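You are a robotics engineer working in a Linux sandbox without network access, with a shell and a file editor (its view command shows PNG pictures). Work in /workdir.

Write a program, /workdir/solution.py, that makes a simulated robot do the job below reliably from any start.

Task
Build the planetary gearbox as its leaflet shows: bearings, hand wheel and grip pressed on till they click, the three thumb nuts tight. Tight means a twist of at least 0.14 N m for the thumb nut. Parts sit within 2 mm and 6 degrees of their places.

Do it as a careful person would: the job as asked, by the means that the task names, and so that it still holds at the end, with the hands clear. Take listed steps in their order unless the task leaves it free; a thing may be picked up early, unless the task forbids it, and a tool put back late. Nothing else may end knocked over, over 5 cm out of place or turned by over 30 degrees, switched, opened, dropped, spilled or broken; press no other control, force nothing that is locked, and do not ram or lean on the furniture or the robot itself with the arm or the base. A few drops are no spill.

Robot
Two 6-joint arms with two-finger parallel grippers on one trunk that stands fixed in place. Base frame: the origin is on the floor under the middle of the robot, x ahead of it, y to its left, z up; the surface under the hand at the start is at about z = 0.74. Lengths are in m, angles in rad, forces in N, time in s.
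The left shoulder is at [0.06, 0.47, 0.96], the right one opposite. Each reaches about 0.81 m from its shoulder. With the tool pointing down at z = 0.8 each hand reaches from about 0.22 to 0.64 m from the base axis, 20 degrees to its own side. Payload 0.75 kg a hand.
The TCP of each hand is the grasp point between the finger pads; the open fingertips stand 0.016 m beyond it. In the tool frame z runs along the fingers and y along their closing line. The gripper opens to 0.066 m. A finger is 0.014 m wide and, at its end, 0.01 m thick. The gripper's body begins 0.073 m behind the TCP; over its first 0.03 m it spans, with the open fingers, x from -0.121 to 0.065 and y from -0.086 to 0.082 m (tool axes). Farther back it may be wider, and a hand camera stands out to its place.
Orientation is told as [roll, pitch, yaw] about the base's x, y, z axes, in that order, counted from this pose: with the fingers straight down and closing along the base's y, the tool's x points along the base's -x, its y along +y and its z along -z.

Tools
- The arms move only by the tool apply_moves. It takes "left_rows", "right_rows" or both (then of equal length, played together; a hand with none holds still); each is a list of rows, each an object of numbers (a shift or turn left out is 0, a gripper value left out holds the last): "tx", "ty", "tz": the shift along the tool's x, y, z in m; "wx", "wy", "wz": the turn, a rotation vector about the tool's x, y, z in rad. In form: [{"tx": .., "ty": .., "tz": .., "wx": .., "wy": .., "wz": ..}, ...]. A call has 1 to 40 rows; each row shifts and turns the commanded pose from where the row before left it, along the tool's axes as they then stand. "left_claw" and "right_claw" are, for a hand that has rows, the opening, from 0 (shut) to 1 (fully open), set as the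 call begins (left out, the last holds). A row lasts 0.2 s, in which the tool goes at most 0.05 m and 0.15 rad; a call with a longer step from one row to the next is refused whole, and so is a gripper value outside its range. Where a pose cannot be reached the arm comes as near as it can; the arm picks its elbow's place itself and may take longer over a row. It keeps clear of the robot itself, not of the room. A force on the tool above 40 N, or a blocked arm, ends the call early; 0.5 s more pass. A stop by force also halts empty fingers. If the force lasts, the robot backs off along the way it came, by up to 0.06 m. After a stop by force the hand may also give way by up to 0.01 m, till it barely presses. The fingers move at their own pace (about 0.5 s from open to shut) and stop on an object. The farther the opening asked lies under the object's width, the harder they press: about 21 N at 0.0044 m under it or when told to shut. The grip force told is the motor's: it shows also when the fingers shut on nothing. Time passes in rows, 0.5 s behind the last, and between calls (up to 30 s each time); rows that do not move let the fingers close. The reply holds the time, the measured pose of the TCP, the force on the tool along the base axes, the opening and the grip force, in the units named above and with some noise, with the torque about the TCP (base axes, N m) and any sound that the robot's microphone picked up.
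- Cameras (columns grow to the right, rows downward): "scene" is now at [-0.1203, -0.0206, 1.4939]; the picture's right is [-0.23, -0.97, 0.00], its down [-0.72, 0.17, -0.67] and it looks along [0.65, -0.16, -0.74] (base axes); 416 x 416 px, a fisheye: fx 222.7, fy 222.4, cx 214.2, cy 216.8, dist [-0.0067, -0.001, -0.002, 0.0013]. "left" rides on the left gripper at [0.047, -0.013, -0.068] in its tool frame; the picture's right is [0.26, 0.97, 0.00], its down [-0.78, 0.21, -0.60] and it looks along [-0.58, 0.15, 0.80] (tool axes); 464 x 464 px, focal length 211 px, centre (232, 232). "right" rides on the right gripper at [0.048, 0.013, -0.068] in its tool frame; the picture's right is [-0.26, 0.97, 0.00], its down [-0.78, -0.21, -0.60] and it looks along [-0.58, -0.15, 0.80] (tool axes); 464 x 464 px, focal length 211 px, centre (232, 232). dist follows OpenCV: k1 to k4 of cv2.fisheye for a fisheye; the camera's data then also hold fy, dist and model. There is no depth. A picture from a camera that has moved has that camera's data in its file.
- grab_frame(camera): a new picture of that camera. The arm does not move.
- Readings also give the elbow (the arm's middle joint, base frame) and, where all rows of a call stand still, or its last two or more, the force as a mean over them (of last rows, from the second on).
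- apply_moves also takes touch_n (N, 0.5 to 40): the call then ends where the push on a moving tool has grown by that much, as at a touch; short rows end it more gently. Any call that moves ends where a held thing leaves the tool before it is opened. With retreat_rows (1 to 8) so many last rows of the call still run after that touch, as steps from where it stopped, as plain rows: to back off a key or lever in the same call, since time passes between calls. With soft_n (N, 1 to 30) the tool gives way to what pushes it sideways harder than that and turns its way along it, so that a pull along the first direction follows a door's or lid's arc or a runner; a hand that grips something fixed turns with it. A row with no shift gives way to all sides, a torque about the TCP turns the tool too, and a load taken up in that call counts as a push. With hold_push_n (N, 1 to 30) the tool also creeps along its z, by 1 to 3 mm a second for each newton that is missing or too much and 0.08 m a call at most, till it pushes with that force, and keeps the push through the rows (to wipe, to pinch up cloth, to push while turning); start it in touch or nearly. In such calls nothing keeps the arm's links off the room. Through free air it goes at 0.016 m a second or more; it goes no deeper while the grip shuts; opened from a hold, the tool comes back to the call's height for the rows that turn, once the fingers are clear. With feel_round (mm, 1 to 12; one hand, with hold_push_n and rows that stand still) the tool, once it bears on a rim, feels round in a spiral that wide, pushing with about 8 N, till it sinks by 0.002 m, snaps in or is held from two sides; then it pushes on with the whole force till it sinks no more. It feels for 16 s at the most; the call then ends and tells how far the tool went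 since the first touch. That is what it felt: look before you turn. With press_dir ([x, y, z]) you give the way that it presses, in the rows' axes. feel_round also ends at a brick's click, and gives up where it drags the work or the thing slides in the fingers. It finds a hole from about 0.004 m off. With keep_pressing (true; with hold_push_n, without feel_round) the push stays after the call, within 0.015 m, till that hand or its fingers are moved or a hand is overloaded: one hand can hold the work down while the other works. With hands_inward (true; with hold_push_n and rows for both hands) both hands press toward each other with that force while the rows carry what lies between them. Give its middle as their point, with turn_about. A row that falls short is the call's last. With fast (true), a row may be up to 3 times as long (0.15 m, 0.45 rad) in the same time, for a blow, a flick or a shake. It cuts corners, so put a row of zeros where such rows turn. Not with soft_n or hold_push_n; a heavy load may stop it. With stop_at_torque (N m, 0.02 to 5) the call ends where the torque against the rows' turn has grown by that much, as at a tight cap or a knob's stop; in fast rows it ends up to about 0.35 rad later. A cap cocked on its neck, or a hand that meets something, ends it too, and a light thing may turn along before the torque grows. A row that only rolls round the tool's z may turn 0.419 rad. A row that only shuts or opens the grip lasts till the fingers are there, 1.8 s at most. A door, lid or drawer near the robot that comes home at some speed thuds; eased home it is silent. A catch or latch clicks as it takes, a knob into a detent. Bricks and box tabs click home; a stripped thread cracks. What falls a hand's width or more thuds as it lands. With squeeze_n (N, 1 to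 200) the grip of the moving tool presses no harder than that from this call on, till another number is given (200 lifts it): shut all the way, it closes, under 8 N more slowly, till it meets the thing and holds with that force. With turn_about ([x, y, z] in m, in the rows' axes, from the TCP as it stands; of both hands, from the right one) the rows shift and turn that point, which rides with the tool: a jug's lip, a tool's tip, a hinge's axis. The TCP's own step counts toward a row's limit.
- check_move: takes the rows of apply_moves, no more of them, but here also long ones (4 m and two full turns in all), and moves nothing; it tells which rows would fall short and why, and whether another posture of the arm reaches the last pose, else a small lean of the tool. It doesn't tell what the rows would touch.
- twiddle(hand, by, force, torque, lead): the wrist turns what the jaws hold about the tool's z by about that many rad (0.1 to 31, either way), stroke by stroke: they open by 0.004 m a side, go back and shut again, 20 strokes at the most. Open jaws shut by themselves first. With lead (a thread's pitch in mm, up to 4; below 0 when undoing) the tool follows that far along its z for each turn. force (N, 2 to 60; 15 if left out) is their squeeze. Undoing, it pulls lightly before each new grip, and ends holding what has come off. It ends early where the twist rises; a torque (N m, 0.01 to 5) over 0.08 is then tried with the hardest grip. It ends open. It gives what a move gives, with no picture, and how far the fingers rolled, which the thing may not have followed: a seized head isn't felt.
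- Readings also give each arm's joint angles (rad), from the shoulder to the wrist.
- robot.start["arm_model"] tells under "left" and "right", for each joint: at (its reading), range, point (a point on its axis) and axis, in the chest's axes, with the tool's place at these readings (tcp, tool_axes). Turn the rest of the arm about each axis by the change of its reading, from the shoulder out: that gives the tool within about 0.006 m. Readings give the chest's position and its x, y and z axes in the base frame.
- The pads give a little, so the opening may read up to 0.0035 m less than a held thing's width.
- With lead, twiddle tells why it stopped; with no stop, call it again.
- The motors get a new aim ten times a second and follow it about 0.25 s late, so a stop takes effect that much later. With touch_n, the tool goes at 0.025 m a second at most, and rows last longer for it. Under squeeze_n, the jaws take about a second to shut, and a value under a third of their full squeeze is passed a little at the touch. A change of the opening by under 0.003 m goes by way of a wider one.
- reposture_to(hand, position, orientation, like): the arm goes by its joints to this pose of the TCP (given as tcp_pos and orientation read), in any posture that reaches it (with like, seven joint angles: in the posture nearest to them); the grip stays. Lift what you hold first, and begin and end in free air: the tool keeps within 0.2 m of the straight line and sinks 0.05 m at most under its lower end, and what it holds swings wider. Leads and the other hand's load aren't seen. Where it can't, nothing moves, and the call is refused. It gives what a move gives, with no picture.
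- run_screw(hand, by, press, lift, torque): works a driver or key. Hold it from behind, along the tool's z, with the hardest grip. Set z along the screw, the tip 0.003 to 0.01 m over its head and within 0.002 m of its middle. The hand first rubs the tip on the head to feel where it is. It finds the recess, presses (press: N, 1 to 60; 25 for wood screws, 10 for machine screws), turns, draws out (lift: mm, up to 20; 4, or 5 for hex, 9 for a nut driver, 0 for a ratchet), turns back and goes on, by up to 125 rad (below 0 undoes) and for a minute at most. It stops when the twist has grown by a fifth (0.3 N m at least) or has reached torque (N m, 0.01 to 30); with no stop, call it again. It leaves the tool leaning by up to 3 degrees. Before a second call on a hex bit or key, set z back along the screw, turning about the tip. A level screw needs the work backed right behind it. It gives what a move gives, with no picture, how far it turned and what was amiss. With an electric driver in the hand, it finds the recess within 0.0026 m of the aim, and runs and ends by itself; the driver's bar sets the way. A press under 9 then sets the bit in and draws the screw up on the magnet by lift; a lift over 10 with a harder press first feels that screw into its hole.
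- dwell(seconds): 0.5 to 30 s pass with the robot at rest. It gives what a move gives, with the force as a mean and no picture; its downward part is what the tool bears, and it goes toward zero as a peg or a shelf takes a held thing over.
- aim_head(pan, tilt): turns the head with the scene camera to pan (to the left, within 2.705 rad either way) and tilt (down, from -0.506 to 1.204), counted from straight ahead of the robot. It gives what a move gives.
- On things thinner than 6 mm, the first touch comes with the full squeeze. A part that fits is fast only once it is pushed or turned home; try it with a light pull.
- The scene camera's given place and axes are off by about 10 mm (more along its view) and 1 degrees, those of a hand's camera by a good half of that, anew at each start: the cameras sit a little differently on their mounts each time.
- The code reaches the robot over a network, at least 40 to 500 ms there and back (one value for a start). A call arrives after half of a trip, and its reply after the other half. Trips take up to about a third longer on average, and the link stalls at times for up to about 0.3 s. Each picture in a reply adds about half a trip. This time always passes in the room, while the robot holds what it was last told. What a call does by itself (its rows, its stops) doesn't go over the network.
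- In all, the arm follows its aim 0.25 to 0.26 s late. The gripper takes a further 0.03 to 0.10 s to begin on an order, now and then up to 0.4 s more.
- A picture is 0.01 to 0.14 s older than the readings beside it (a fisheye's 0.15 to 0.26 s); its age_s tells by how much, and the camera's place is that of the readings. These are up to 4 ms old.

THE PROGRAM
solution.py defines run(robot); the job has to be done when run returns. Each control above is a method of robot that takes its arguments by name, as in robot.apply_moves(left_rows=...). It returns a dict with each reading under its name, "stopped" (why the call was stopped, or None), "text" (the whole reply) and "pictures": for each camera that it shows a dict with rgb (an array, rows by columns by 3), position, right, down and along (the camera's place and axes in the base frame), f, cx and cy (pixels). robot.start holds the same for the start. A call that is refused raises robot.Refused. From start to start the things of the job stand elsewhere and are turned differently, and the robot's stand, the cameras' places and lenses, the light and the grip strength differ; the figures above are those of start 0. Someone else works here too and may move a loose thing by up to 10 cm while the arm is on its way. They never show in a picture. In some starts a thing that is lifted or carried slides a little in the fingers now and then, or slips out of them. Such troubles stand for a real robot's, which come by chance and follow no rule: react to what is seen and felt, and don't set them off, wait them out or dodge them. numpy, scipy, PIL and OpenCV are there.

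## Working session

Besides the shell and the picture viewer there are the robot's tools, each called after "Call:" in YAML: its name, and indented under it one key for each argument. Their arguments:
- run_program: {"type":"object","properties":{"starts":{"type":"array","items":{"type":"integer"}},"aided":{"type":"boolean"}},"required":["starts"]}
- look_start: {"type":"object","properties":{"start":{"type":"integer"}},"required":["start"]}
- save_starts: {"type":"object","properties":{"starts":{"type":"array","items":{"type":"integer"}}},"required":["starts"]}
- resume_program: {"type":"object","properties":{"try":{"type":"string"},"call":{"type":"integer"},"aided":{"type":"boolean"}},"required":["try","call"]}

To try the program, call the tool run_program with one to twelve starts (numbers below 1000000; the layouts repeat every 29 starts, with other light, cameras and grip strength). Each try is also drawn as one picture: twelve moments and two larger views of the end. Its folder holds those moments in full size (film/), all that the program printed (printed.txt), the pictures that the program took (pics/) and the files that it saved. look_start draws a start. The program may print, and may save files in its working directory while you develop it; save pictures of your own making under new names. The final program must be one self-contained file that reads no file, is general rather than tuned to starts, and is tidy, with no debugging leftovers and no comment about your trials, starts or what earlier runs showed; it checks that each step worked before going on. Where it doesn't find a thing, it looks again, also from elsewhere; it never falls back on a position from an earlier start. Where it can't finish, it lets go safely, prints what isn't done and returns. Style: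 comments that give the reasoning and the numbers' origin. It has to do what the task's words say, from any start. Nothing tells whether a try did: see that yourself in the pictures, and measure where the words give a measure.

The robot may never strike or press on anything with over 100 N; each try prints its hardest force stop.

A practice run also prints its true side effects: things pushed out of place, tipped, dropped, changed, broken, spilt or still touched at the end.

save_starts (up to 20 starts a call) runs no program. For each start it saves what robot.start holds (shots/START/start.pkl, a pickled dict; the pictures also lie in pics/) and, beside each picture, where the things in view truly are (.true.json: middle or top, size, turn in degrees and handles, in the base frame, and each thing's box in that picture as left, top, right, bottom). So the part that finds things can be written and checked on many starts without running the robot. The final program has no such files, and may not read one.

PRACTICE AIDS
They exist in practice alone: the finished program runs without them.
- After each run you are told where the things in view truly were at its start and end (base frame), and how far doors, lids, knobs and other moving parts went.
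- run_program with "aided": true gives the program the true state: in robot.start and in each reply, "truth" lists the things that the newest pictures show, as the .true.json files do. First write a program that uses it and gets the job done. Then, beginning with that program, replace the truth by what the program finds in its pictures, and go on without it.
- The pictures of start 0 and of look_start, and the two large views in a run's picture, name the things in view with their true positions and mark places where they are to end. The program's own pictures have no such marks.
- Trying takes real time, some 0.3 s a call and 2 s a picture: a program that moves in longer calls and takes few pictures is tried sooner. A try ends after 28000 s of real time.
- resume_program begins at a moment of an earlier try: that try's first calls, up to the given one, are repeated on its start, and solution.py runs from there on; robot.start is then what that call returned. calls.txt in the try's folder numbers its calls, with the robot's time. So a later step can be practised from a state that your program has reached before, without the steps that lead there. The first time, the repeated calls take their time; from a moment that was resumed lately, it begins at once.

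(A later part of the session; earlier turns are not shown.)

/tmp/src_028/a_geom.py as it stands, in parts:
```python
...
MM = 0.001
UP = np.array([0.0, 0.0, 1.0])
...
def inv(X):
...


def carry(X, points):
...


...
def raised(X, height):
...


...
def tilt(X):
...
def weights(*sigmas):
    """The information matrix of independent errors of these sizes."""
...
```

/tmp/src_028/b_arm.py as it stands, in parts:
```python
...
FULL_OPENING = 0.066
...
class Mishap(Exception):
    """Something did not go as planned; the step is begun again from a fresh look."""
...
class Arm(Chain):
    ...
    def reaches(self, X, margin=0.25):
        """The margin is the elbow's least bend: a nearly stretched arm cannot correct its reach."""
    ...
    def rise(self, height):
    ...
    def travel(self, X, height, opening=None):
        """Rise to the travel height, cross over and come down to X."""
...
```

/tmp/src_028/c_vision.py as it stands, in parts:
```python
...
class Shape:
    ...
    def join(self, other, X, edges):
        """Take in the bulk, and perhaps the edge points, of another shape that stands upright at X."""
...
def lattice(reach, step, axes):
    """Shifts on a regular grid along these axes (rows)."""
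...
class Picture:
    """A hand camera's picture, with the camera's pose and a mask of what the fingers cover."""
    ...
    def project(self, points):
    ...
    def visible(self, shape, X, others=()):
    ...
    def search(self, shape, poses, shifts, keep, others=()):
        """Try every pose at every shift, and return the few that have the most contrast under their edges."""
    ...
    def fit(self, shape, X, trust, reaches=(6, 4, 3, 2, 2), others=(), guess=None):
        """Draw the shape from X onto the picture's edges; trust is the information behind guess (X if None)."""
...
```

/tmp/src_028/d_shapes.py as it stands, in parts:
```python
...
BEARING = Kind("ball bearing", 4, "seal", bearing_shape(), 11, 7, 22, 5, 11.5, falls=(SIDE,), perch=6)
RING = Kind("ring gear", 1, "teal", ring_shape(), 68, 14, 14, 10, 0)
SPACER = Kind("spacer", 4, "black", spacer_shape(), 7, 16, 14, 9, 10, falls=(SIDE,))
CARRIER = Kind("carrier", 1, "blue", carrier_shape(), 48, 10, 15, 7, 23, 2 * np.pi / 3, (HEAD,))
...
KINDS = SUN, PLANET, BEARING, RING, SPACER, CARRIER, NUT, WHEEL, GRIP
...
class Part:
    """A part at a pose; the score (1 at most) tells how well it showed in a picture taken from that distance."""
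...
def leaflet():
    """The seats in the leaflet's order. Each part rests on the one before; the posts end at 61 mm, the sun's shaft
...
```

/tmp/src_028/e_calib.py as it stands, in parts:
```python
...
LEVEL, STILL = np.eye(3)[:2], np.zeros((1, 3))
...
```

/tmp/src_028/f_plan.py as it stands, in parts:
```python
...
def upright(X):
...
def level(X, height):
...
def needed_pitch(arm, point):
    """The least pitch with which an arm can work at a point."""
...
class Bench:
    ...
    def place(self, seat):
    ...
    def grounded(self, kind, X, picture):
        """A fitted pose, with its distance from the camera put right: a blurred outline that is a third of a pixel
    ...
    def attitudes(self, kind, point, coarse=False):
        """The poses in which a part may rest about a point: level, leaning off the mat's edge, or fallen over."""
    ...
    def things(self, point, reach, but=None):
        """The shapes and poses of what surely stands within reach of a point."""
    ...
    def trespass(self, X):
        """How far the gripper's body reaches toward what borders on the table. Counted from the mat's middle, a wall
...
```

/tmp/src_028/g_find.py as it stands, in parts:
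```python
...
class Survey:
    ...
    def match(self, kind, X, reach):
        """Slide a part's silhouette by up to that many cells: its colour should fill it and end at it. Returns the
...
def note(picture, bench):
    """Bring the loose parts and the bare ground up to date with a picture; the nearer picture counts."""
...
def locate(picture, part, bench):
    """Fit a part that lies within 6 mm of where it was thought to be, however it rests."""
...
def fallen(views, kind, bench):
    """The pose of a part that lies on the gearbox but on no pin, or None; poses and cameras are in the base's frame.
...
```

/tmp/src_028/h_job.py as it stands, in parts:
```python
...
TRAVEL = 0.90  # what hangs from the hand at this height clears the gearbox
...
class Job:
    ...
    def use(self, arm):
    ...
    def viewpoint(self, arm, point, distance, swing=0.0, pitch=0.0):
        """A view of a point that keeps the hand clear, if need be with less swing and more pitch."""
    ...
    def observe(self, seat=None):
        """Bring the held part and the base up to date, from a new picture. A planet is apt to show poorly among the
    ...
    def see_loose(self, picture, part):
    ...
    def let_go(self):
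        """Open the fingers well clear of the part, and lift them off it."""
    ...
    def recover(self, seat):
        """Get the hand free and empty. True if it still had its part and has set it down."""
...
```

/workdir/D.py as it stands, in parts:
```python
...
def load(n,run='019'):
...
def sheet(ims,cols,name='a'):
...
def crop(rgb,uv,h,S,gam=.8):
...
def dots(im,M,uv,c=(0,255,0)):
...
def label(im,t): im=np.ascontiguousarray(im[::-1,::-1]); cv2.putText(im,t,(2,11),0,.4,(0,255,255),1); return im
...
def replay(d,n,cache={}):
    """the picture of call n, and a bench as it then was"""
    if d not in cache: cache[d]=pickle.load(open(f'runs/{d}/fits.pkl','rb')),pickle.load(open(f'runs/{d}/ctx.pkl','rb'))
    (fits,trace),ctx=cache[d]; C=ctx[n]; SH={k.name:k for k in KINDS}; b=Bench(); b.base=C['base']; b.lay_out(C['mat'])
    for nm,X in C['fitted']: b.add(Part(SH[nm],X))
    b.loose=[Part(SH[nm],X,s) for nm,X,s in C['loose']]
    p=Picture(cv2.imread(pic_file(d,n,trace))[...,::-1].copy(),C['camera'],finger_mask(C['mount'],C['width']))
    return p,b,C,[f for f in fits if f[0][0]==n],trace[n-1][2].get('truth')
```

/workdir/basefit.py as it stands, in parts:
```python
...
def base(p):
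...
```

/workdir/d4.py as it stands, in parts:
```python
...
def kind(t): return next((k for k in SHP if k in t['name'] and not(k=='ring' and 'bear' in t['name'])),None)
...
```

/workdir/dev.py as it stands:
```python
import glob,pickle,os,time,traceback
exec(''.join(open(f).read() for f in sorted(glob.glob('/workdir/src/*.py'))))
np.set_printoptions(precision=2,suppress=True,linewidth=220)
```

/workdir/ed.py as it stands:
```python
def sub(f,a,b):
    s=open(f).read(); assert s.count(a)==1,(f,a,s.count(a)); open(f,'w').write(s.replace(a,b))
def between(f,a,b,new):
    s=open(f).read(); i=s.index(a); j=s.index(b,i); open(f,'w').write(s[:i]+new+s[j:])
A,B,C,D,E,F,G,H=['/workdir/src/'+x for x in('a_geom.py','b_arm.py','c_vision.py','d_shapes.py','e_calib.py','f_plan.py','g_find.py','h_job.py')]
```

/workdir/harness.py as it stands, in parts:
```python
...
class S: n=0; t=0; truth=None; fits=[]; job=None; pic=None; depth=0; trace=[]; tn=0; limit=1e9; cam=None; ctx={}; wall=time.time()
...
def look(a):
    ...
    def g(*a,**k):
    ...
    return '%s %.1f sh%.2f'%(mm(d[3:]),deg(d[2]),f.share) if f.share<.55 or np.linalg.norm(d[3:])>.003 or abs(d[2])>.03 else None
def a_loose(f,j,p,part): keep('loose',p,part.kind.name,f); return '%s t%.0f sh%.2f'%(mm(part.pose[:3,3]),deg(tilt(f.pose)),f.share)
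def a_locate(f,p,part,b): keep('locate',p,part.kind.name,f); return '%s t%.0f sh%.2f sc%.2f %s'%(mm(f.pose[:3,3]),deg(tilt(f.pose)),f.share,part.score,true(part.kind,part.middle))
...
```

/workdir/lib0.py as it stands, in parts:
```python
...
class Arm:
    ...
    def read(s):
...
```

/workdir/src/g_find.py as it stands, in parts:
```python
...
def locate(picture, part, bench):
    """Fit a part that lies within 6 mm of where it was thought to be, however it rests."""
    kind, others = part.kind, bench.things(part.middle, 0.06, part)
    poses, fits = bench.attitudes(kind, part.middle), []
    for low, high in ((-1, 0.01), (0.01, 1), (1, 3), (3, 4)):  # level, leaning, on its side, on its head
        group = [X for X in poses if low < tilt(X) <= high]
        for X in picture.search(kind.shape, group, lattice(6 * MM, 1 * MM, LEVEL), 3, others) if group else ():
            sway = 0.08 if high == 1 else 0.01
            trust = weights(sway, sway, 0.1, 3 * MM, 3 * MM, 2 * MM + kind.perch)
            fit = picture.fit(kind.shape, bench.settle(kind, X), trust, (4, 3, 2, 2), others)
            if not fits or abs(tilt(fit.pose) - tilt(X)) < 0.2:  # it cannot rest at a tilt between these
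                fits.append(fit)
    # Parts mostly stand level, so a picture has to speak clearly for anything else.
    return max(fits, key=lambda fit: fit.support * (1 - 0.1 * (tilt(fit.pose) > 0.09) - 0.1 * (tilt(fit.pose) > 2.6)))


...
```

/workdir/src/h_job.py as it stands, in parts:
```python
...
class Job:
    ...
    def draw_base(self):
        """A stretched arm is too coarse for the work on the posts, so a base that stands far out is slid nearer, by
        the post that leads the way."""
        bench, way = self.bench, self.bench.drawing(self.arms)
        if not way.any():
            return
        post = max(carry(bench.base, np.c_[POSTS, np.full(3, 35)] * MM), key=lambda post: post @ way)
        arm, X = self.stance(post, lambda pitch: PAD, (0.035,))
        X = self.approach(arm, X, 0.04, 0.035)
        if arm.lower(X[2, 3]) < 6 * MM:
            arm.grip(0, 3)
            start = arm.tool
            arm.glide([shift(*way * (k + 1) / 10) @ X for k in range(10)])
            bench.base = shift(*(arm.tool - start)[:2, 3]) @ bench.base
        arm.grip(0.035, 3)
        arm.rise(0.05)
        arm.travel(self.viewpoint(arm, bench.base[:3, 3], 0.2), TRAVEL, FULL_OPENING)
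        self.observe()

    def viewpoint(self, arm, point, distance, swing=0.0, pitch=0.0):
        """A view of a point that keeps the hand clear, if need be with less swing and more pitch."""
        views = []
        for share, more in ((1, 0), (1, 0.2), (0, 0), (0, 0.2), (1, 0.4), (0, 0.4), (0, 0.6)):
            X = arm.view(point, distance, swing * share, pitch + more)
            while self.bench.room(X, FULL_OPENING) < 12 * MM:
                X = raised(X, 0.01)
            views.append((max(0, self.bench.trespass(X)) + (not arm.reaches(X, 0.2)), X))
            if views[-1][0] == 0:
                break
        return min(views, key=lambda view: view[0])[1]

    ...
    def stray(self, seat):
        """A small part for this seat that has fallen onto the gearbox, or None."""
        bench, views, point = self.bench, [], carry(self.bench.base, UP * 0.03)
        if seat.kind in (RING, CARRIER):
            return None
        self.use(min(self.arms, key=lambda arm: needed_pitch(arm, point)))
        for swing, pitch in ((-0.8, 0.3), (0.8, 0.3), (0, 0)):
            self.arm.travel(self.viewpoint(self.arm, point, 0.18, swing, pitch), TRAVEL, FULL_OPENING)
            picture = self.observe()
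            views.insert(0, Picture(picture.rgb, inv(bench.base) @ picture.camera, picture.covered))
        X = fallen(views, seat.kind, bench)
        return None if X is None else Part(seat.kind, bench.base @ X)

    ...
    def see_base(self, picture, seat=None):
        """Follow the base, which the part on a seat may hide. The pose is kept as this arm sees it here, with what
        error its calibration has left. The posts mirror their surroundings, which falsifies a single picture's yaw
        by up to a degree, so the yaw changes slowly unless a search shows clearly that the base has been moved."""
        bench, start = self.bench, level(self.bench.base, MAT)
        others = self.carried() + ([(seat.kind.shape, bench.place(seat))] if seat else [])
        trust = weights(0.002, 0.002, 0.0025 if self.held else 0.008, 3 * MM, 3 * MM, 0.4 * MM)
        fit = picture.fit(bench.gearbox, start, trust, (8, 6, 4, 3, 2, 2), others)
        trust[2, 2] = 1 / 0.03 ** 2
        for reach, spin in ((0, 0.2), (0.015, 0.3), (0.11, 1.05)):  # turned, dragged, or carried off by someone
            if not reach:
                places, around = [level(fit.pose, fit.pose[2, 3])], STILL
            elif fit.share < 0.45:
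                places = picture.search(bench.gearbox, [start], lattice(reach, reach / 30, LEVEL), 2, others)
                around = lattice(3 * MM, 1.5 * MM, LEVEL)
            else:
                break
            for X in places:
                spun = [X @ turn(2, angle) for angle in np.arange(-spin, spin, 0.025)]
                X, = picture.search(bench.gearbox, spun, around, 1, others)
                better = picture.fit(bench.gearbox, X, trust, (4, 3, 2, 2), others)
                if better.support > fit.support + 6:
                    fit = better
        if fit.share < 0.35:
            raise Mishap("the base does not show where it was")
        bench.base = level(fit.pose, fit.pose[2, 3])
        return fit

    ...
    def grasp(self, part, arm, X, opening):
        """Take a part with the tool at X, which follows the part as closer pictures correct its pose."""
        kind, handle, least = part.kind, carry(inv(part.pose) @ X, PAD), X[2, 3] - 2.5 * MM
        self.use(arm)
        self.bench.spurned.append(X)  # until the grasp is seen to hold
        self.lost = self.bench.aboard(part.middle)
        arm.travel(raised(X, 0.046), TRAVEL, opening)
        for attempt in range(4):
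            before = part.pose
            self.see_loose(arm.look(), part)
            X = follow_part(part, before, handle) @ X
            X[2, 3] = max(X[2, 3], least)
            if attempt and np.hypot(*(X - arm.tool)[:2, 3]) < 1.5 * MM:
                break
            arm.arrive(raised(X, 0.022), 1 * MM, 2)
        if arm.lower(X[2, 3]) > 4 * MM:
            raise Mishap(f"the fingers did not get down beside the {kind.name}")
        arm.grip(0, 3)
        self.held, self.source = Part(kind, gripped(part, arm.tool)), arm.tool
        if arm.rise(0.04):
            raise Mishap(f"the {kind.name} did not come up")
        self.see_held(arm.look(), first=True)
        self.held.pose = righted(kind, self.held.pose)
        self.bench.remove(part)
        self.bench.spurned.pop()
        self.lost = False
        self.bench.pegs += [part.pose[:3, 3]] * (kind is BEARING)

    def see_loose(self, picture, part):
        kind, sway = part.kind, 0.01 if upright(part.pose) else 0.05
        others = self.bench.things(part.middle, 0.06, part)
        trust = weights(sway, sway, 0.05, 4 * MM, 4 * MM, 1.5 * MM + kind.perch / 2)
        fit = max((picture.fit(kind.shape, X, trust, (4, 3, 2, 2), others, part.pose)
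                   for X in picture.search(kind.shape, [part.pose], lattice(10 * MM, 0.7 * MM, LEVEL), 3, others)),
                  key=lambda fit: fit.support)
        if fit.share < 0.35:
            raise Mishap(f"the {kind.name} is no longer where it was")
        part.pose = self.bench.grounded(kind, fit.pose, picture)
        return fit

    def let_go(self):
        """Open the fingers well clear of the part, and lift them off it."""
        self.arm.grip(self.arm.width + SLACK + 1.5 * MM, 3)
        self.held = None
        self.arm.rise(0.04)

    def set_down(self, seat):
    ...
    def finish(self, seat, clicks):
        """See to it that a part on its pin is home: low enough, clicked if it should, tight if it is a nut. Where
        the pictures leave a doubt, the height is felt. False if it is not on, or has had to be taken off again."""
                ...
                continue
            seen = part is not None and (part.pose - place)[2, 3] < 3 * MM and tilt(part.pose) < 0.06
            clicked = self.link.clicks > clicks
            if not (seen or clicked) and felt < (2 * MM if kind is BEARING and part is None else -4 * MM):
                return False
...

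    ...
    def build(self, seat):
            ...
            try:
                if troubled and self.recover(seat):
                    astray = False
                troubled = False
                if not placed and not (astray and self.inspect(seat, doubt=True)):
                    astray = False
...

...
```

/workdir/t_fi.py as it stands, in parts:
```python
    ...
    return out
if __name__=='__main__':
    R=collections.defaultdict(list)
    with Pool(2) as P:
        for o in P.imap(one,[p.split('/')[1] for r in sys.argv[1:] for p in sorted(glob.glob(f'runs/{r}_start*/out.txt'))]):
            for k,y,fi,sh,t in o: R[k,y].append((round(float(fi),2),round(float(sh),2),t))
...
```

View /workdir/v/a.png

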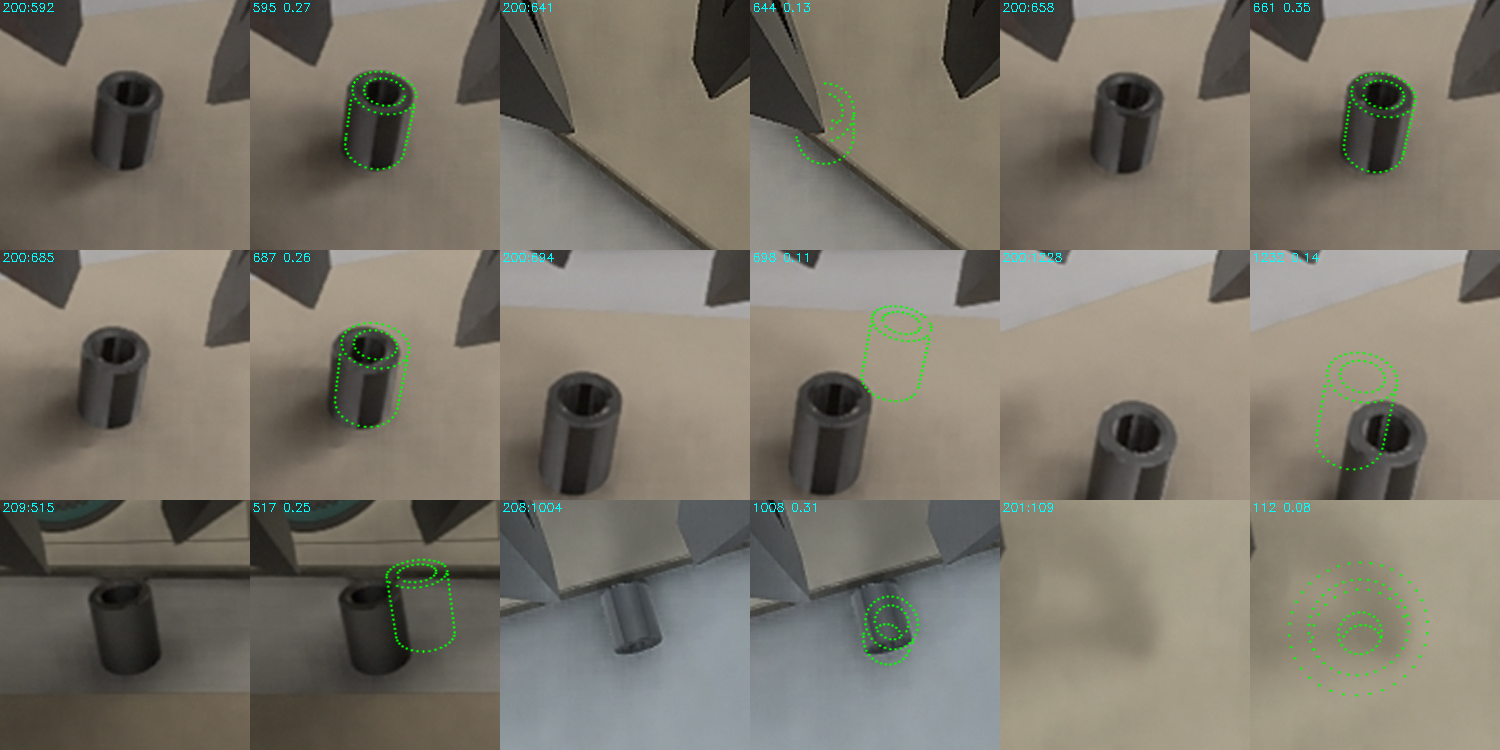

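```bash
cd /workdir && nproc && grep -n "def fit" -A48 src/c_vision.py | head -80; cat > t_bj.py <<'EOF'
"""base jumps: old fit against the one that replaced it, and what later pictures say"""
from D import *
from multiprocessing import Pool
SH={k.name:k for k in KINDS}
def one(d):
    cv2.setNumThreads(1); fits,tr=pickle.load(open(f'runs/{d}/fits.pkl','rb')); ctx=pickle.load(open(f'runs/{d}/ctx.pkl','rb')); out=[]
    B=[f for f in fits if f[1]=='base' and f[0][0] in ctx]
    for i,f in enumerate(B):
        n=f[0][0]; g=gap(level(f[4],MAT),level(ctx[n]['base'],MAT))
        if abs(g[2])<.025 and np.hypot(*g[3:5])<.012: continue
        p,b,C,F,T=replay(d,n); others=[(SH[q[3]].shape,q[4]) for q in F if q[1]=='held']
        if not C['held']: s=leaflet()[len(b.fitted)]; others=[(s.kind.shape,b.place(s))]*any(q[1]=='sight' for q in F)
        o=p.fit(b.gearbox,level(b.base,MAT),weights(.002,.002,.0025 if C['held'] else .008,3*MM,3*MM,.4*MM),(8,6,4,3,2,2),others); w=p.fit(b.gearbox,f[4],weights(*[.0001]*6),(2,),others)
        nxt=next((h for h in B[i+1:] if not ctx[h[0][0]]['held']),f); e=gap(level(nxt[4],MAT),level(f[4],MAT))
        out.append('%s:%d %-7s jump %5.1f %3.0f old %4.0f/%.2f new %4.0f/%.2f later %5.1f %3.0f'%(d[1:3]+'_'+d[9:],n,(C['held'] or['-'])[0][:7],np.degrees(g[2]),np.hypot(*g[3:5])*1e3,o.support,o.share,w.support,w.share,np.degrees(e[2]),np.hypot(*e[3:5])*1e3))
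    return out
if __name__=='__main__':
    with Pool(2) as P: R=sum(P.map(one,[p.split('/')[1] for r in sys.argv[1:] for p in sorted(glob.glob(f'runs/{r}_start*/out.txt'))]),[])
    open('/tmp/bj.txt','w').write('\n'.join(R)); print(len(R))
EOF
sed -i '2a import sys' t_bj.py; timeout 560 python3 t_bj.py 025 028; python3 - <<'EOF'
import re
L=open('/tmp/bj.txt').read().split('\n'); ok=0
for l in L:
    m=re.search(r'jump +(\S+) +(\S+) old +(\S+)/(\S+) new +(\S+)/(\S+) later +(\S+) +(\S+)',l); j,jm,os_,osh,ns,nsh,lt,lm=map(float,m.groups())
    if abs(lt)>1.5 or lm>10 or nsh<osh+.06 or jm>15: print(l)
    else: ok+=1
print(ok)
EOF
```

```text
2
185:    def fit(self, shape, X, trust, reaches=(6, 4, 3, 2, 2), others=(), guess=None):
186-        """Draw the shape from X onto the picture's edges; trust is the information behind guess (X if None)."""
187-        guess = X if guess is None else guess
188-        for reach in reaches:
189-            points, tangents, colours = self.visible(shape, X, others)
190-            if len(points) < 8:
191-                return Fit(X, np.zeros((6, 6)), 0.0, -np.inf)
192-            uv, normals = self.trace(X, points, tangents)
193-            offset, strength = self.seek(uv, normals, colours, reach)
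194-            found = uv + offset[:, None] * normals
195-            for _ in range(3):
196-                uv, normals = self.trace(X, points, tangents)
197-                miss = ((found - uv) * normals).sum(1)
198-                J = self.sensitivity(X, points, normals)
199-                weight = strength / (1 + (miss / (0.28 * reach)) ** 2) / 0.4 ** 2  # an edge is good to 0.4 px
200-                information = J.T @ (J * weight[:, None])
201-                X = nudge(X, np.linalg.solve(information + trust, J.T @ (weight * miss) + trust @ gap(guess, X)))
202-        agree = (np.abs(miss) < 0.8) & (strength > 0)
203-        return Fit(X, information, agree.mean(), np.where(agree, strength, -0.25).sum())
204-
205-    def sensitivity(self, X, points, normals):
206-        """How far each edge point's pixel moves along its normal for each part of a nudge of X."""
207-        world = carry(X, points)
208-        local = carry(inv(self.camera), world)
209-        push = np.c_[normals, -(normals * local[:, :2]).sum(1) / local[:, 2]] * FOCAL / local[:, 2:]
210-        push = push @ self.camera[:3, :3].T
211-        return np.c_[np.cross(world - X[:3, 3], push), push]
212-
213-
214-# ---------------------------------------------------------------- the fingers as their camera sees them
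215-# Measured in pictures at several openings: the tip is an edge from x = -0.7 to 9.3 mm at z = 16 mm, and the
216-# two outlines that show run back from its ends with these slopes.
217-
218-TIP_NEAR, TIP_FAR = np.array([9.3, 0.5, 16]), np.array([-0.7, 0, 16])
219-RUN_NEAR, RUN_FAR = np.array([0.1674, 0.519, -1]), np.array([-0.3612, 0.0984, -1])
220-BRIGHT = np.ones(3) / 3
221-
222-
223-def finger_shape(width):
224-    shape = Shape()
225-    for side in (-1, 1):
226-        mirror, half = np.array([1, side, 1]), np.array([0, width / MM / 2, 0])
227-        for a, b, n in ((TIP_NEAR + 0.2 * (TIP_FAR - TIP_NEAR), TIP_NEAR + 0.8 * (TIP_FAR - TIP_NEAR), 4),
228-                        (TIP_FAR + 2 * RUN_FAR, TIP_FAR + 46 * RUN_FAR, 24),
229-                        (TIP_NEAR + 19 * RUN_NEAR, TIP_NEAR + 2 * RUN_NEAR, 14)):
230-            shape.outline([(end + half) * mirror for end in (a, b)[::side]], n, BRIGHT)
231-    return shape
232-
233-
40
25_20:84 -       jump  -1.8   1 old  118/0.86 new  120/0.87 later   0.3   0
25_23:386 ball be jump  -1.6   1 old   37/0.71 new   42/0.76 later   1.9   1
25_23:419 -       jump   1.7   1 old   93/0.74 new   98/0.76 later   0.4   1
25_24:85 -       jump   1.5   1 old  133/0.94 new  133/0.94 later   0.2   1
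25_26:203 planet  jump  -1.9   1 old   51/0.77 new   55/0.82 later   1.7   1
25_62:770 carrier jump   3.2   2 old    9/0.52 new   19/0.88 later  -3.0   2
25_63:819 -       jump  -2.0   2 old   52/0.58 new   54/0.59 later  -1.0   0
28_201:234 planet  jump  -2.2   3 old    0/0.31 new   21/0.54 later   6.5   5
28_201:728 carrier jump   2.7   2 old   16/0.59 new   25/0.82 later  -2.6   2
28_202:684 -       jump  -2.2   2 old  106/0.65 new  106/0.65 later  -0.1   0
28_203:314 ball be jump  -1.8   1 old   52/0.86 new   58/0.90 later   2.3   2
28_203:339 -       jump   1.9   2 old  114/0.82 new  113/0.82 later  -0.2   2
28_203:919 -       jump  -2.0   2 old   77/0.66 new   77/0.66 later   0.0   0
28_205:1170 -       jump  -1.7   2 old   69/0.63 new   68/0.62 later  -0.3   0
28_206:85 -       jump  -1.7   3 old   99/0.81 new  106/0.85 later  -0.1   1
28_206:929 -       jump  -1.8   3 old   81/0.71 new   78/0.69 later  -0.0   0
28_207:1053 -       jump  -2.0   2 old   78/0.71 new   79/0.72 later  -0.6   1
28_208:187 planet  jump  -2.0   1 old   40/0.79 new   52/0.90 later   1.7   1
28_210:700 carrier jump   9.7   1 old   23/0.74 new   27/0.61 later  18.6  53
28_210:702 carrier jump   8.7   1 old   18/0.63 new   25/0.62 later   9.9  53
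28_210:744 carrier jump   3.0   2 old    5/0.38 new   11/0.52 later   6.9  56
28_210:750 carrier jump   1.7  74 old   -6/0.22 new   15/0.57 later   5.1  64
28_210:820 carrier jump   3.7   3 old    2/0.33 new   13/0.53 later   1.3  65
28_210:827 -       jump   1.3  65 old   -3/0.28 new   27/0.58 later -28.1  53
28_210:831 -       jump -28.1  53 old   -0/0.28 new   52/0.65 later  -0.0   1
28_211:1090 -       jump  -1.7   1 old   31/0.73 new   32/0.74 later   0.0   0
14
```

```bash
cd /workdir && python3 - <<'EOF'
import re
for l in open('/tmp/bj.txt').read().split('\n'):
    m=re.search(r'jump +(\S+) +(\S+) old +(\S+)/(\S+) new +(\S+)/(\S+) later +(\S+) +(\S+)',l); j,jm,os_,osh,ns,nsh,lt,lm=map(float,m.groups())
    if not(abs(lt)>1.5 or lm>10 or nsh<osh+.06 or jm>15): print(l)
EOF
python3 lg.py 028_start201 225-260 full | grep -v see_held| cut -c1-100 | head -24;  python3 lg.py 028_start201 720-760 full | grep -v see_held| cut -c1-100 | head -24; python3 lg.py 025_start62 760-800 full | grep -v see_held| cut -c1-100 | head -24
```

```text
25_24:886 -       jump   6.9  10 old  -26/0.21 new   87/0.64 later  -0.3   1
25_25:245 planet  jump  -1.5   0 old   61/0.77 new   74/0.86 later  -0.0   1
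25_26:223 -       jump   2.2   1 old   68/0.67 new   83/0.76 later  -0.0   0
25_26:990 -       jump  -2.5   3 old   40/0.50 new   79/0.67 later  -0.4   0
25_27:954 -       jump  -4.5   4 old  -16/0.24 new   61/0.66 later  -0.9   2
25_62:84 -       jump   5.7   4 old   36/0.53 new  122/0.92 later   0.2   0
25_62:825 carrier jump  -3.3   2 old    7/0.45 new   28/0.78 later   0.2   1
25_63:580 carrier jump  -1.5   1 old    7/0.50 new   15/0.79 later   1.3   0
25_73:1016 -       jump  -2.4   3 old   28/0.44 new   64/0.60 later  -1.0   1
28_201:240 -       jump   6.5   5 old   24/0.43 new   90/0.83 later  -0.5   1
28_205:353 planet  jump  -1.5   3 old   32/0.71 new   51/0.96 later   1.0   1
28_207:85 -       jump  14.2  10 old  -15/0.23 new  148/0.97 later   0.2   1
28_207:389 -       jump  -2.3   4 old   -3/0.31 new   87/0.82 later   0.0   1
28_208:196 planet  jump   2.0   1 old   54/0.78 new   77/0.93 later  -0.3   1
the planet gear is no longer where it was
the planet gear has turned in the fingers
226 line_up [ 0.2 -0.5 56.8] lean0.50 q2 0.53
228 see_base [0.4 0.1 0.7] 0.1 sh0.54
228 passes True gate49 [-0.3 -0.1 43. ] F+1.9
231 passes True gate14 [0.3 1.4 6.3] F+1.8
233 ! ['right hand out of reach, approached as far as the arm can: row 10 (row 10: joint 2 at its en
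234 see_base [-0.9 -2.8 0.5] -2.2 sh0.57
234 passes True gate8 [-1.5 2.9 0. ] F+8.7
240 see_base [4.7 2.3 0.3] 6.5 sh0.83
240 sight [-0.7 -0.1 0.7] t1.6 y2 sh0.85
240 build = planet gear t405
251 locate [461.6 206.4 751.6] t0 sh0.87 sc0.89
251 plan left lean0.00 z21.6
255 see_loose [461.4 206.3 750.8] t1 sh0.89
257 see_loose [461.7 206. 750.3] t1 sh0.80
the ball bearing has turned in the fingers
the planet gear is no longer where it was
the planet gear has turned in the fingers
the ball bearing has turned in the fingers
728 see_base [1.5 0.6 0.7] 2.7 sh0.79
731 line_up [-0.2 -0.2 44.8] lean0.01 q2 1.16
733 passes True gate37 [-0.7 0.7 29.9] F-0.8
734 passes False gate18 [ 0.1 -0.3 18.1] F+8.3
747 line_up [ 0.3 0.7 45.7] lean0.01 q2 1.15
749 passes True gate37 [ 0. 1.1 30.6] F-0.4
750 passes False gate18 [ 1.3 0. 19.1] F+10.8
756 line_up [-0.3 0.6 43.5] lean0.01 q2 1.15
758 passes True gate37 [-0.7 1.5 30.2] F+0.2
760 ! ['the left: [-0.0005, 0.0007, -0.0008]']
the ball bearing has turned in the fingers
the ball bearing has turned in the fingers
770 see_base [2. 1. 0.1] 3.2 sh0.88
772 line_up [-0.1 -0.3 44.9] lean0.07 q2 0.93
774 passes True gate37 [-0.4 1.3 29.5] F+0.4
775 passes False gate18 [ 0.7 0.7 17.3] F+8.3
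781 line_up [-0.1 0.8 43.5] lean0.07 q2 0.94
783 passes True gate37 [ 0.2 1.2 30.6] F+0.4
784 passes False gate18 [ 0.5 0.9 17.6] F+6.5
797 line_up [-0.3 0.1 45.5] lean0.07 q2 0.93
799 passes True gate37 [-0.8 1. 28.5] F-1.8
the fingers' opening does not fit the thumb nut
the fingers' opening does not fit the thumb nut
the thumb nut does not go home
the thumb nut does not go home
the thumb nut does not go home
the thumb nut does not go home
the thumb nut does not go home
the thumb nut does not go home
the thumb nut does not go home
the thumb nut does not go home
the thumb nut does not go home
the thumb nut does not go home
the thumb nut does not go home
```

```bash
cd /workdir && cat > /tmp/e2.py <<'EOF'
import sys; sys.path.insert(0,'/workdir')
from ed import *
sub(H,'''        by up to a degree, so the yaw changes slowly unless a search shows clearly that the base has been moved."""''',
'''        by up to a degree, so the yaw changes slowly unless a search shows clearly that the base has been moved:
        where the posts are hidden, gear teeth can mimic a dozen of their edge points."""''')
sub(H,'''        for reach, spin in ((0, 0.2), (0.015, 0.3), (0.11, 1.05)):  # turned, dragged, or carried off by someone
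''','''        for reach, spin, gain in ((0, 0.2, 14), (0.015, 0.3, 14), (0.11, 1.05, 35)):  # turned, dragged, carried off
''')
sub(H,'''            for X in places:
                spun =''','''            least = fit.support + gain
            for X in places:
                spun =''')
sub(H,'''                if better.support > fit.support + 6:
''','''                if better.support > max(least, fit.support):
''')
sub(H,'''        arm.rise(0.05)
        arm.travel(self.viewpoint(arm, bench.base[:3, 3], 0.2), TRAVEL, FULL_OPENING)
        self.observe()
''','''        arm.rise(0.05)
        self.review()

    def review(self, swing=0.0, pitch=0.0):
        """Look at the whole gearbox, with an empty hand and the arm that has to lean the least there."""
        point = carry(self.bench.base, UP * 0.03)
        self.use(min(self.arms, key=lambda arm: (needed_pitch(arm, point), arm is not self.arm)))
        self.arm.travel(self.viewpoint(self.arm, point, 0.18, swing, pitch), TRAVEL, FULL_OPENING)
        return self.observe()
''')
between(H,'        bench, views, point = self.bench, [], carry','        X = fallen(','''        bench, views = self.bench, []
        if seat.kind in (RING, CARRIER):
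            return None
        for view in ((-0.8, 0.3), (0.8, 0.3), (0, 0)):
            picture = self.review(*view)
            views.insert(0, Picture(picture.rgb, inv(bench.base) @ picture.camera, picture.covered))
''')
sub(H,'''                if troubled and self.recover(seat):
                    astray = False
''','''                if troubled and self.recover(seat):
                    astray = False
                    self.review()
''')
sub(H,'''        """A view of a point that keeps the hand clear, if need be with less swing and more pitch."""''',
'''        """A view of a point that keeps the hand clear and the elbow bent, if need be with less swing and more pitch."""''')
sub(H,'''            views.append((max(0, self.bench.trespass(X)) + (not arm.reaches(X, 0.2)), X))
''','''            stretched = not arm.reaches(raised(X, max(0.0, TRAVEL - X[2, 3])), 0.5)
            views.append((max(0, self.bench.trespass(X)) + (not arm.reaches(X, 0.2)) + 0.005 * stretched, X))
''')
# finish
sub(H,'''            seen = part is not None and (part.pose - place)[2, 3] < 3 * MM and tilt(part.pose) < 0.06
''','''            there = part is not None and (part.score > 0.55 or kind is SPACER)
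            seen = there and (part.pose - place)[2, 3] < 3 * MM and tilt(part.pose) < 0.06
''')
sub(H,'kind is BEARING and part is None else','kind is BEARING and not there else')
# see_loose
between(H,'    def see_loose(','    def let_go(','''    def see_loose(self, picture, part):
        """Bring a loose part's pose up to date; far out, the two arms place it up to 15 mm apart. One that has just
        been seen well may show poorly in the fingers' shadow, and then keeps its pose."""
        kind, sway = part.kind, 0.01 if upright(part.pose) else 0.05
        others = self.bench.things(part.middle, 0.06, part)
        trust = weights(sway, sway, 0.05, 4 * MM, 4 * MM, 1.5 * MM + kind.perch / 2)
        for reach in (10 * MM, 18 * MM)[:1 if part.followed else 2]:
            fit = max((picture.fit(kind.shape, X, trust, (4, 3, 2, 2), others, part.pose)
                       for X in picture.search(kind.shape, [part.pose], lattice(reach, 0.7 * MM, LEVEL), 3, others)),
                      key=lambda fit: fit.support)
            if fit.share > 0.35:
                part.pose, part.followed = self.bench.grounded(kind, fit.pose, picture), fit.share > 0.5
                return fit
        if fit.share < 0.2 or not part.followed:
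            raise Mishap(f"the {kind.name} is no longer where it was")
        return fit

''')
sub(G,'''    """Fit a part that lies within 6 mm of where it was thought to be, however it rests."""
''','''    """Fit a part near where it was thought to be, however it rests. A doubtful one may be half shadow."""
''')
sub(G,'''    poses, fits = bench.attitudes(kind, part.middle), []
''','''    poses, fits = bench.attitudes(kind, part.middle), []
    around = lattice(6 * MM if part.score > 0.7 else 13 * MM, 1 * MM, LEVEL)
''')
sub(G,'group, lattice(6 * MM, 1 * MM, LEVEL), 3, others)','group, around, 3, others)')
EOF
python3 /tmp/e2.py; grep -n "class Part" -A24 src/d_shapes.py; grep -n "def search" -A26 src/c_vision.py
```

```text
154:class Part:
155-    """A part at a pose; the score (1 at most) tells how well it showed in a picture taken from that distance."""
156-
157-    def __init__(self, kind, pose, score=1.0, distance=0.0):
158-        self.kind, self.pose, self.score, self.distance = kind, pose, score, distance
159-
160-    @property
161-    def middle(self):
162-        return carry(self.pose, UP * min(self.kind.height, 0.025) / 2)
163-
164-    def overlaps(self, other):
165-        return np.linalg.norm((self.middle - other.middle)[:2]) < 0.012 or any(
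166-            b.kind.shape.distance(carry(inv(b.pose), a.middle)) < 0.6 * min(a.kind.radius, 0.02)
167-            for a, b in ((self, other), (other, self)))
168-
169-
170-class Seat(Part):
171-    """A part's place on the base, and the way there.
172-
173-    Built from heights of the part's foot over the mat (mm): where it ends, where it meets a pin, where it meets
174-    teeth or a square (with so many to a turn) that it has to be turned to, and where the fingers let it go."""
175-
176-    def __init__(self, kind, at, foot, pins, teeth, count, release, click):
177-        super().__init__(kind, shift(*np.r_[at, foot] * MM))
178-        self.gates = [((height - foot) * MM, height in pins) for height in pins + teeth]
154:    def search(self, shape, poses, shifts, keep, others=()):
155-        """Try every pose at every shift, and return the few that have the most contrast under their edges."""
156-        scores = []
157-        for X in poses:
158-            points, tangents, colours = self.marks(shape, X, others).transpose(1, 0, 2)
159-            if not len(points):
160-                scores.append(np.zeros(len(shifts)))
161-                continue
162-            uv = self.project(carry(X, points) + shifts[:, None])
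163-            size, clear = self.contrast(uv, self.trace(X, points, tangents)[1], colours), self.clear(uv)
164-            scores.append((clear * (size / (np.abs(size) + 6) - 0.3)).sum(1))  # 0.3: what chance gives
165-        scores, found = np.array(scores), []
166-        for _ in range(keep):
167-            pose, best = np.unravel_index(scores.argmax(), scores.shape)
168-            scores[pose, np.linalg.norm(shifts - shifts[best], axis=1) < 3 * MM] = -np.inf
169-            found.append(shift(*shifts[best]) @ poses[pose])
170-        return found
171-
172-    def seek(self, uv, normals, colours, reach):
173-        """The offset to the likeliest edge along each normal, and its weight (0 where there is none)."""
174-        steps = np.arange(-reach - 1, reach + 1.1, 0.5)
175-        path = uv[:, None] + steps[:, None] * normals[:, None]
176-        size = self.contrast(path, normals[:, None], colours[:, None])
177-        inner = size[:, 2:-2]
178-        peak = (inner >= size[:, 1:-3]) & (inner > size[:, 3:-1]) & (inner > 2.5)  # 2.5: above the grain
179-        score = peak * inner / (np.abs(inner) + 12) * np.exp(-0.5 * (steps[2:-2] / (0.55 * reach)) ** 2)
180-        best, row = score.argmax(1) + 2, np.arange(len(uv))
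```

```bash
cd /workdir && cat > /tmp/e3.py <<'EOF'
import sys; sys.path.insert(0,'/workdir')
from ed import *
between(H,'    def see_loose(','    def let_go(','''    def see_loose(self, picture, part, first):
        """Bring a loose part's pose up to date, if it shows well. Far out, two views place it up to 15 mm apart."""
        kind, sway = part.kind, 0.01 if upright(part.pose) else 0.05
        others = self.bench.things(part.middle, 0.06, part)
        trust = weights(sway, sway, 0.05, 4 * MM, 4 * MM, 1.5 * MM + kind.perch / 2)
        for reach in (10 * MM, 18 * MM)[:1 + first]:
            fit = max((picture.fit(kind.shape, X, trust, (4, 3, 2, 2), others, part.pose)
                       for X in picture.search(kind.shape, [part.pose], lattice(reach, 0.7 * MM, LEVEL), 3, others)),
                      key=lambda fit: fit.support)
            if fit.share > 0.35:
                part.pose = self.bench.grounded(kind, fit.pose, picture)
                break
        return fit

''')
sub(H,'''        for attempt in range(4):
            before = part.pose
            self.see_loose(arm.look(), part)
''','''        shares = []
        for attempt in range(4):
            before = part.pose
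            shares.append(self.see_loose(arm.look(), part, not attempt).share)
            if shares[-1] < (0.2 if max(shares) > 0.5 else 0.35):  # the fingers' shadow may dim what was plain before
                raise Mishap(f"the {kind.name} is no longer where it was")
''')
sub(H,'''        """A view of a point that keeps the hand clear and the elbow bent, if need be with less swing and more pitch."""''',
'''        """A view of a point with the hand clear and the elbow bent, if need be by less swing and more pitch."""''')
sub('/workdir/harness.py','def a_loose(f,j,p,part):','def a_loose(f,j,p,part,first):')
EOF
python3 /tmp/e3.py; awk 'length>120' src/*.py; cat > t_lo.py <<'EOF'
"""locate again on logged spacer pictures with a poor share"""
from D import *
import sys,re,time
from multiprocessing import Pool
SH={k.name:k for k in KINDS}
def one(a):
    d,n=a; cv2.setNumThreads(1); p,b,C,F,T=replay(d,n); out=[]; note(p,b)
    for f in [f for f in F if f[1]=='locate' and f[5]<.6][:1]:
        m=Part(SH[f[3]],f[4]).middle; L=[q for q in b.loose if q.kind.name==f[3] and np.linalg.norm(q.middle-m)<.02]
        if not L: continue
        part=min(L,key=lambda q:np.linalg.norm(q.middle-m)); c=time.process_time(); g=locate(p,part,b); c=time.process_time()-c
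        uv=p.project(carry(g.pose,p.visible(part.kind.shape,g.pose)[0])); im,M=crop(p.rgb,p.project(part.middle),30,150); dots(im,M,uv)
        out.append((label(im,'%s:%d %.2f>%.2f'%(d[9:],n,f[5],g.share)),c,part.score,g.share,m))
    return out
if __name__=='__main__':
    A=[]
    for f in sorted(glob.glob('runs/02[58]_start*/out.txt')):
        seen=[]
        for l in open(f):
            m=re.match(r'\s*(\d+).*locate > \[(.*?)\].*sh([\d.]+)',l)
            if m and float(m[3])<.6:
                x=np.array(m[2].split(),float)
                if sum(np.linalg.norm(x-y)<20 for y in seen)<2: A.append((f.split('/')[1],int(m[1]))); seen.append(x)
    with Pool(2) as P: R=sum(P.map(one,sorted(set(A))),[])
    print(len(R),'cpu max',max(r[1] for r in R)); sheet([label(r[0],'                      s%.2f'%r[2]) for r in R][:60],10)
EOF
timeout 570 python3 t_lo.py
```

```text
93 cpu max 0.39549614699999935
```

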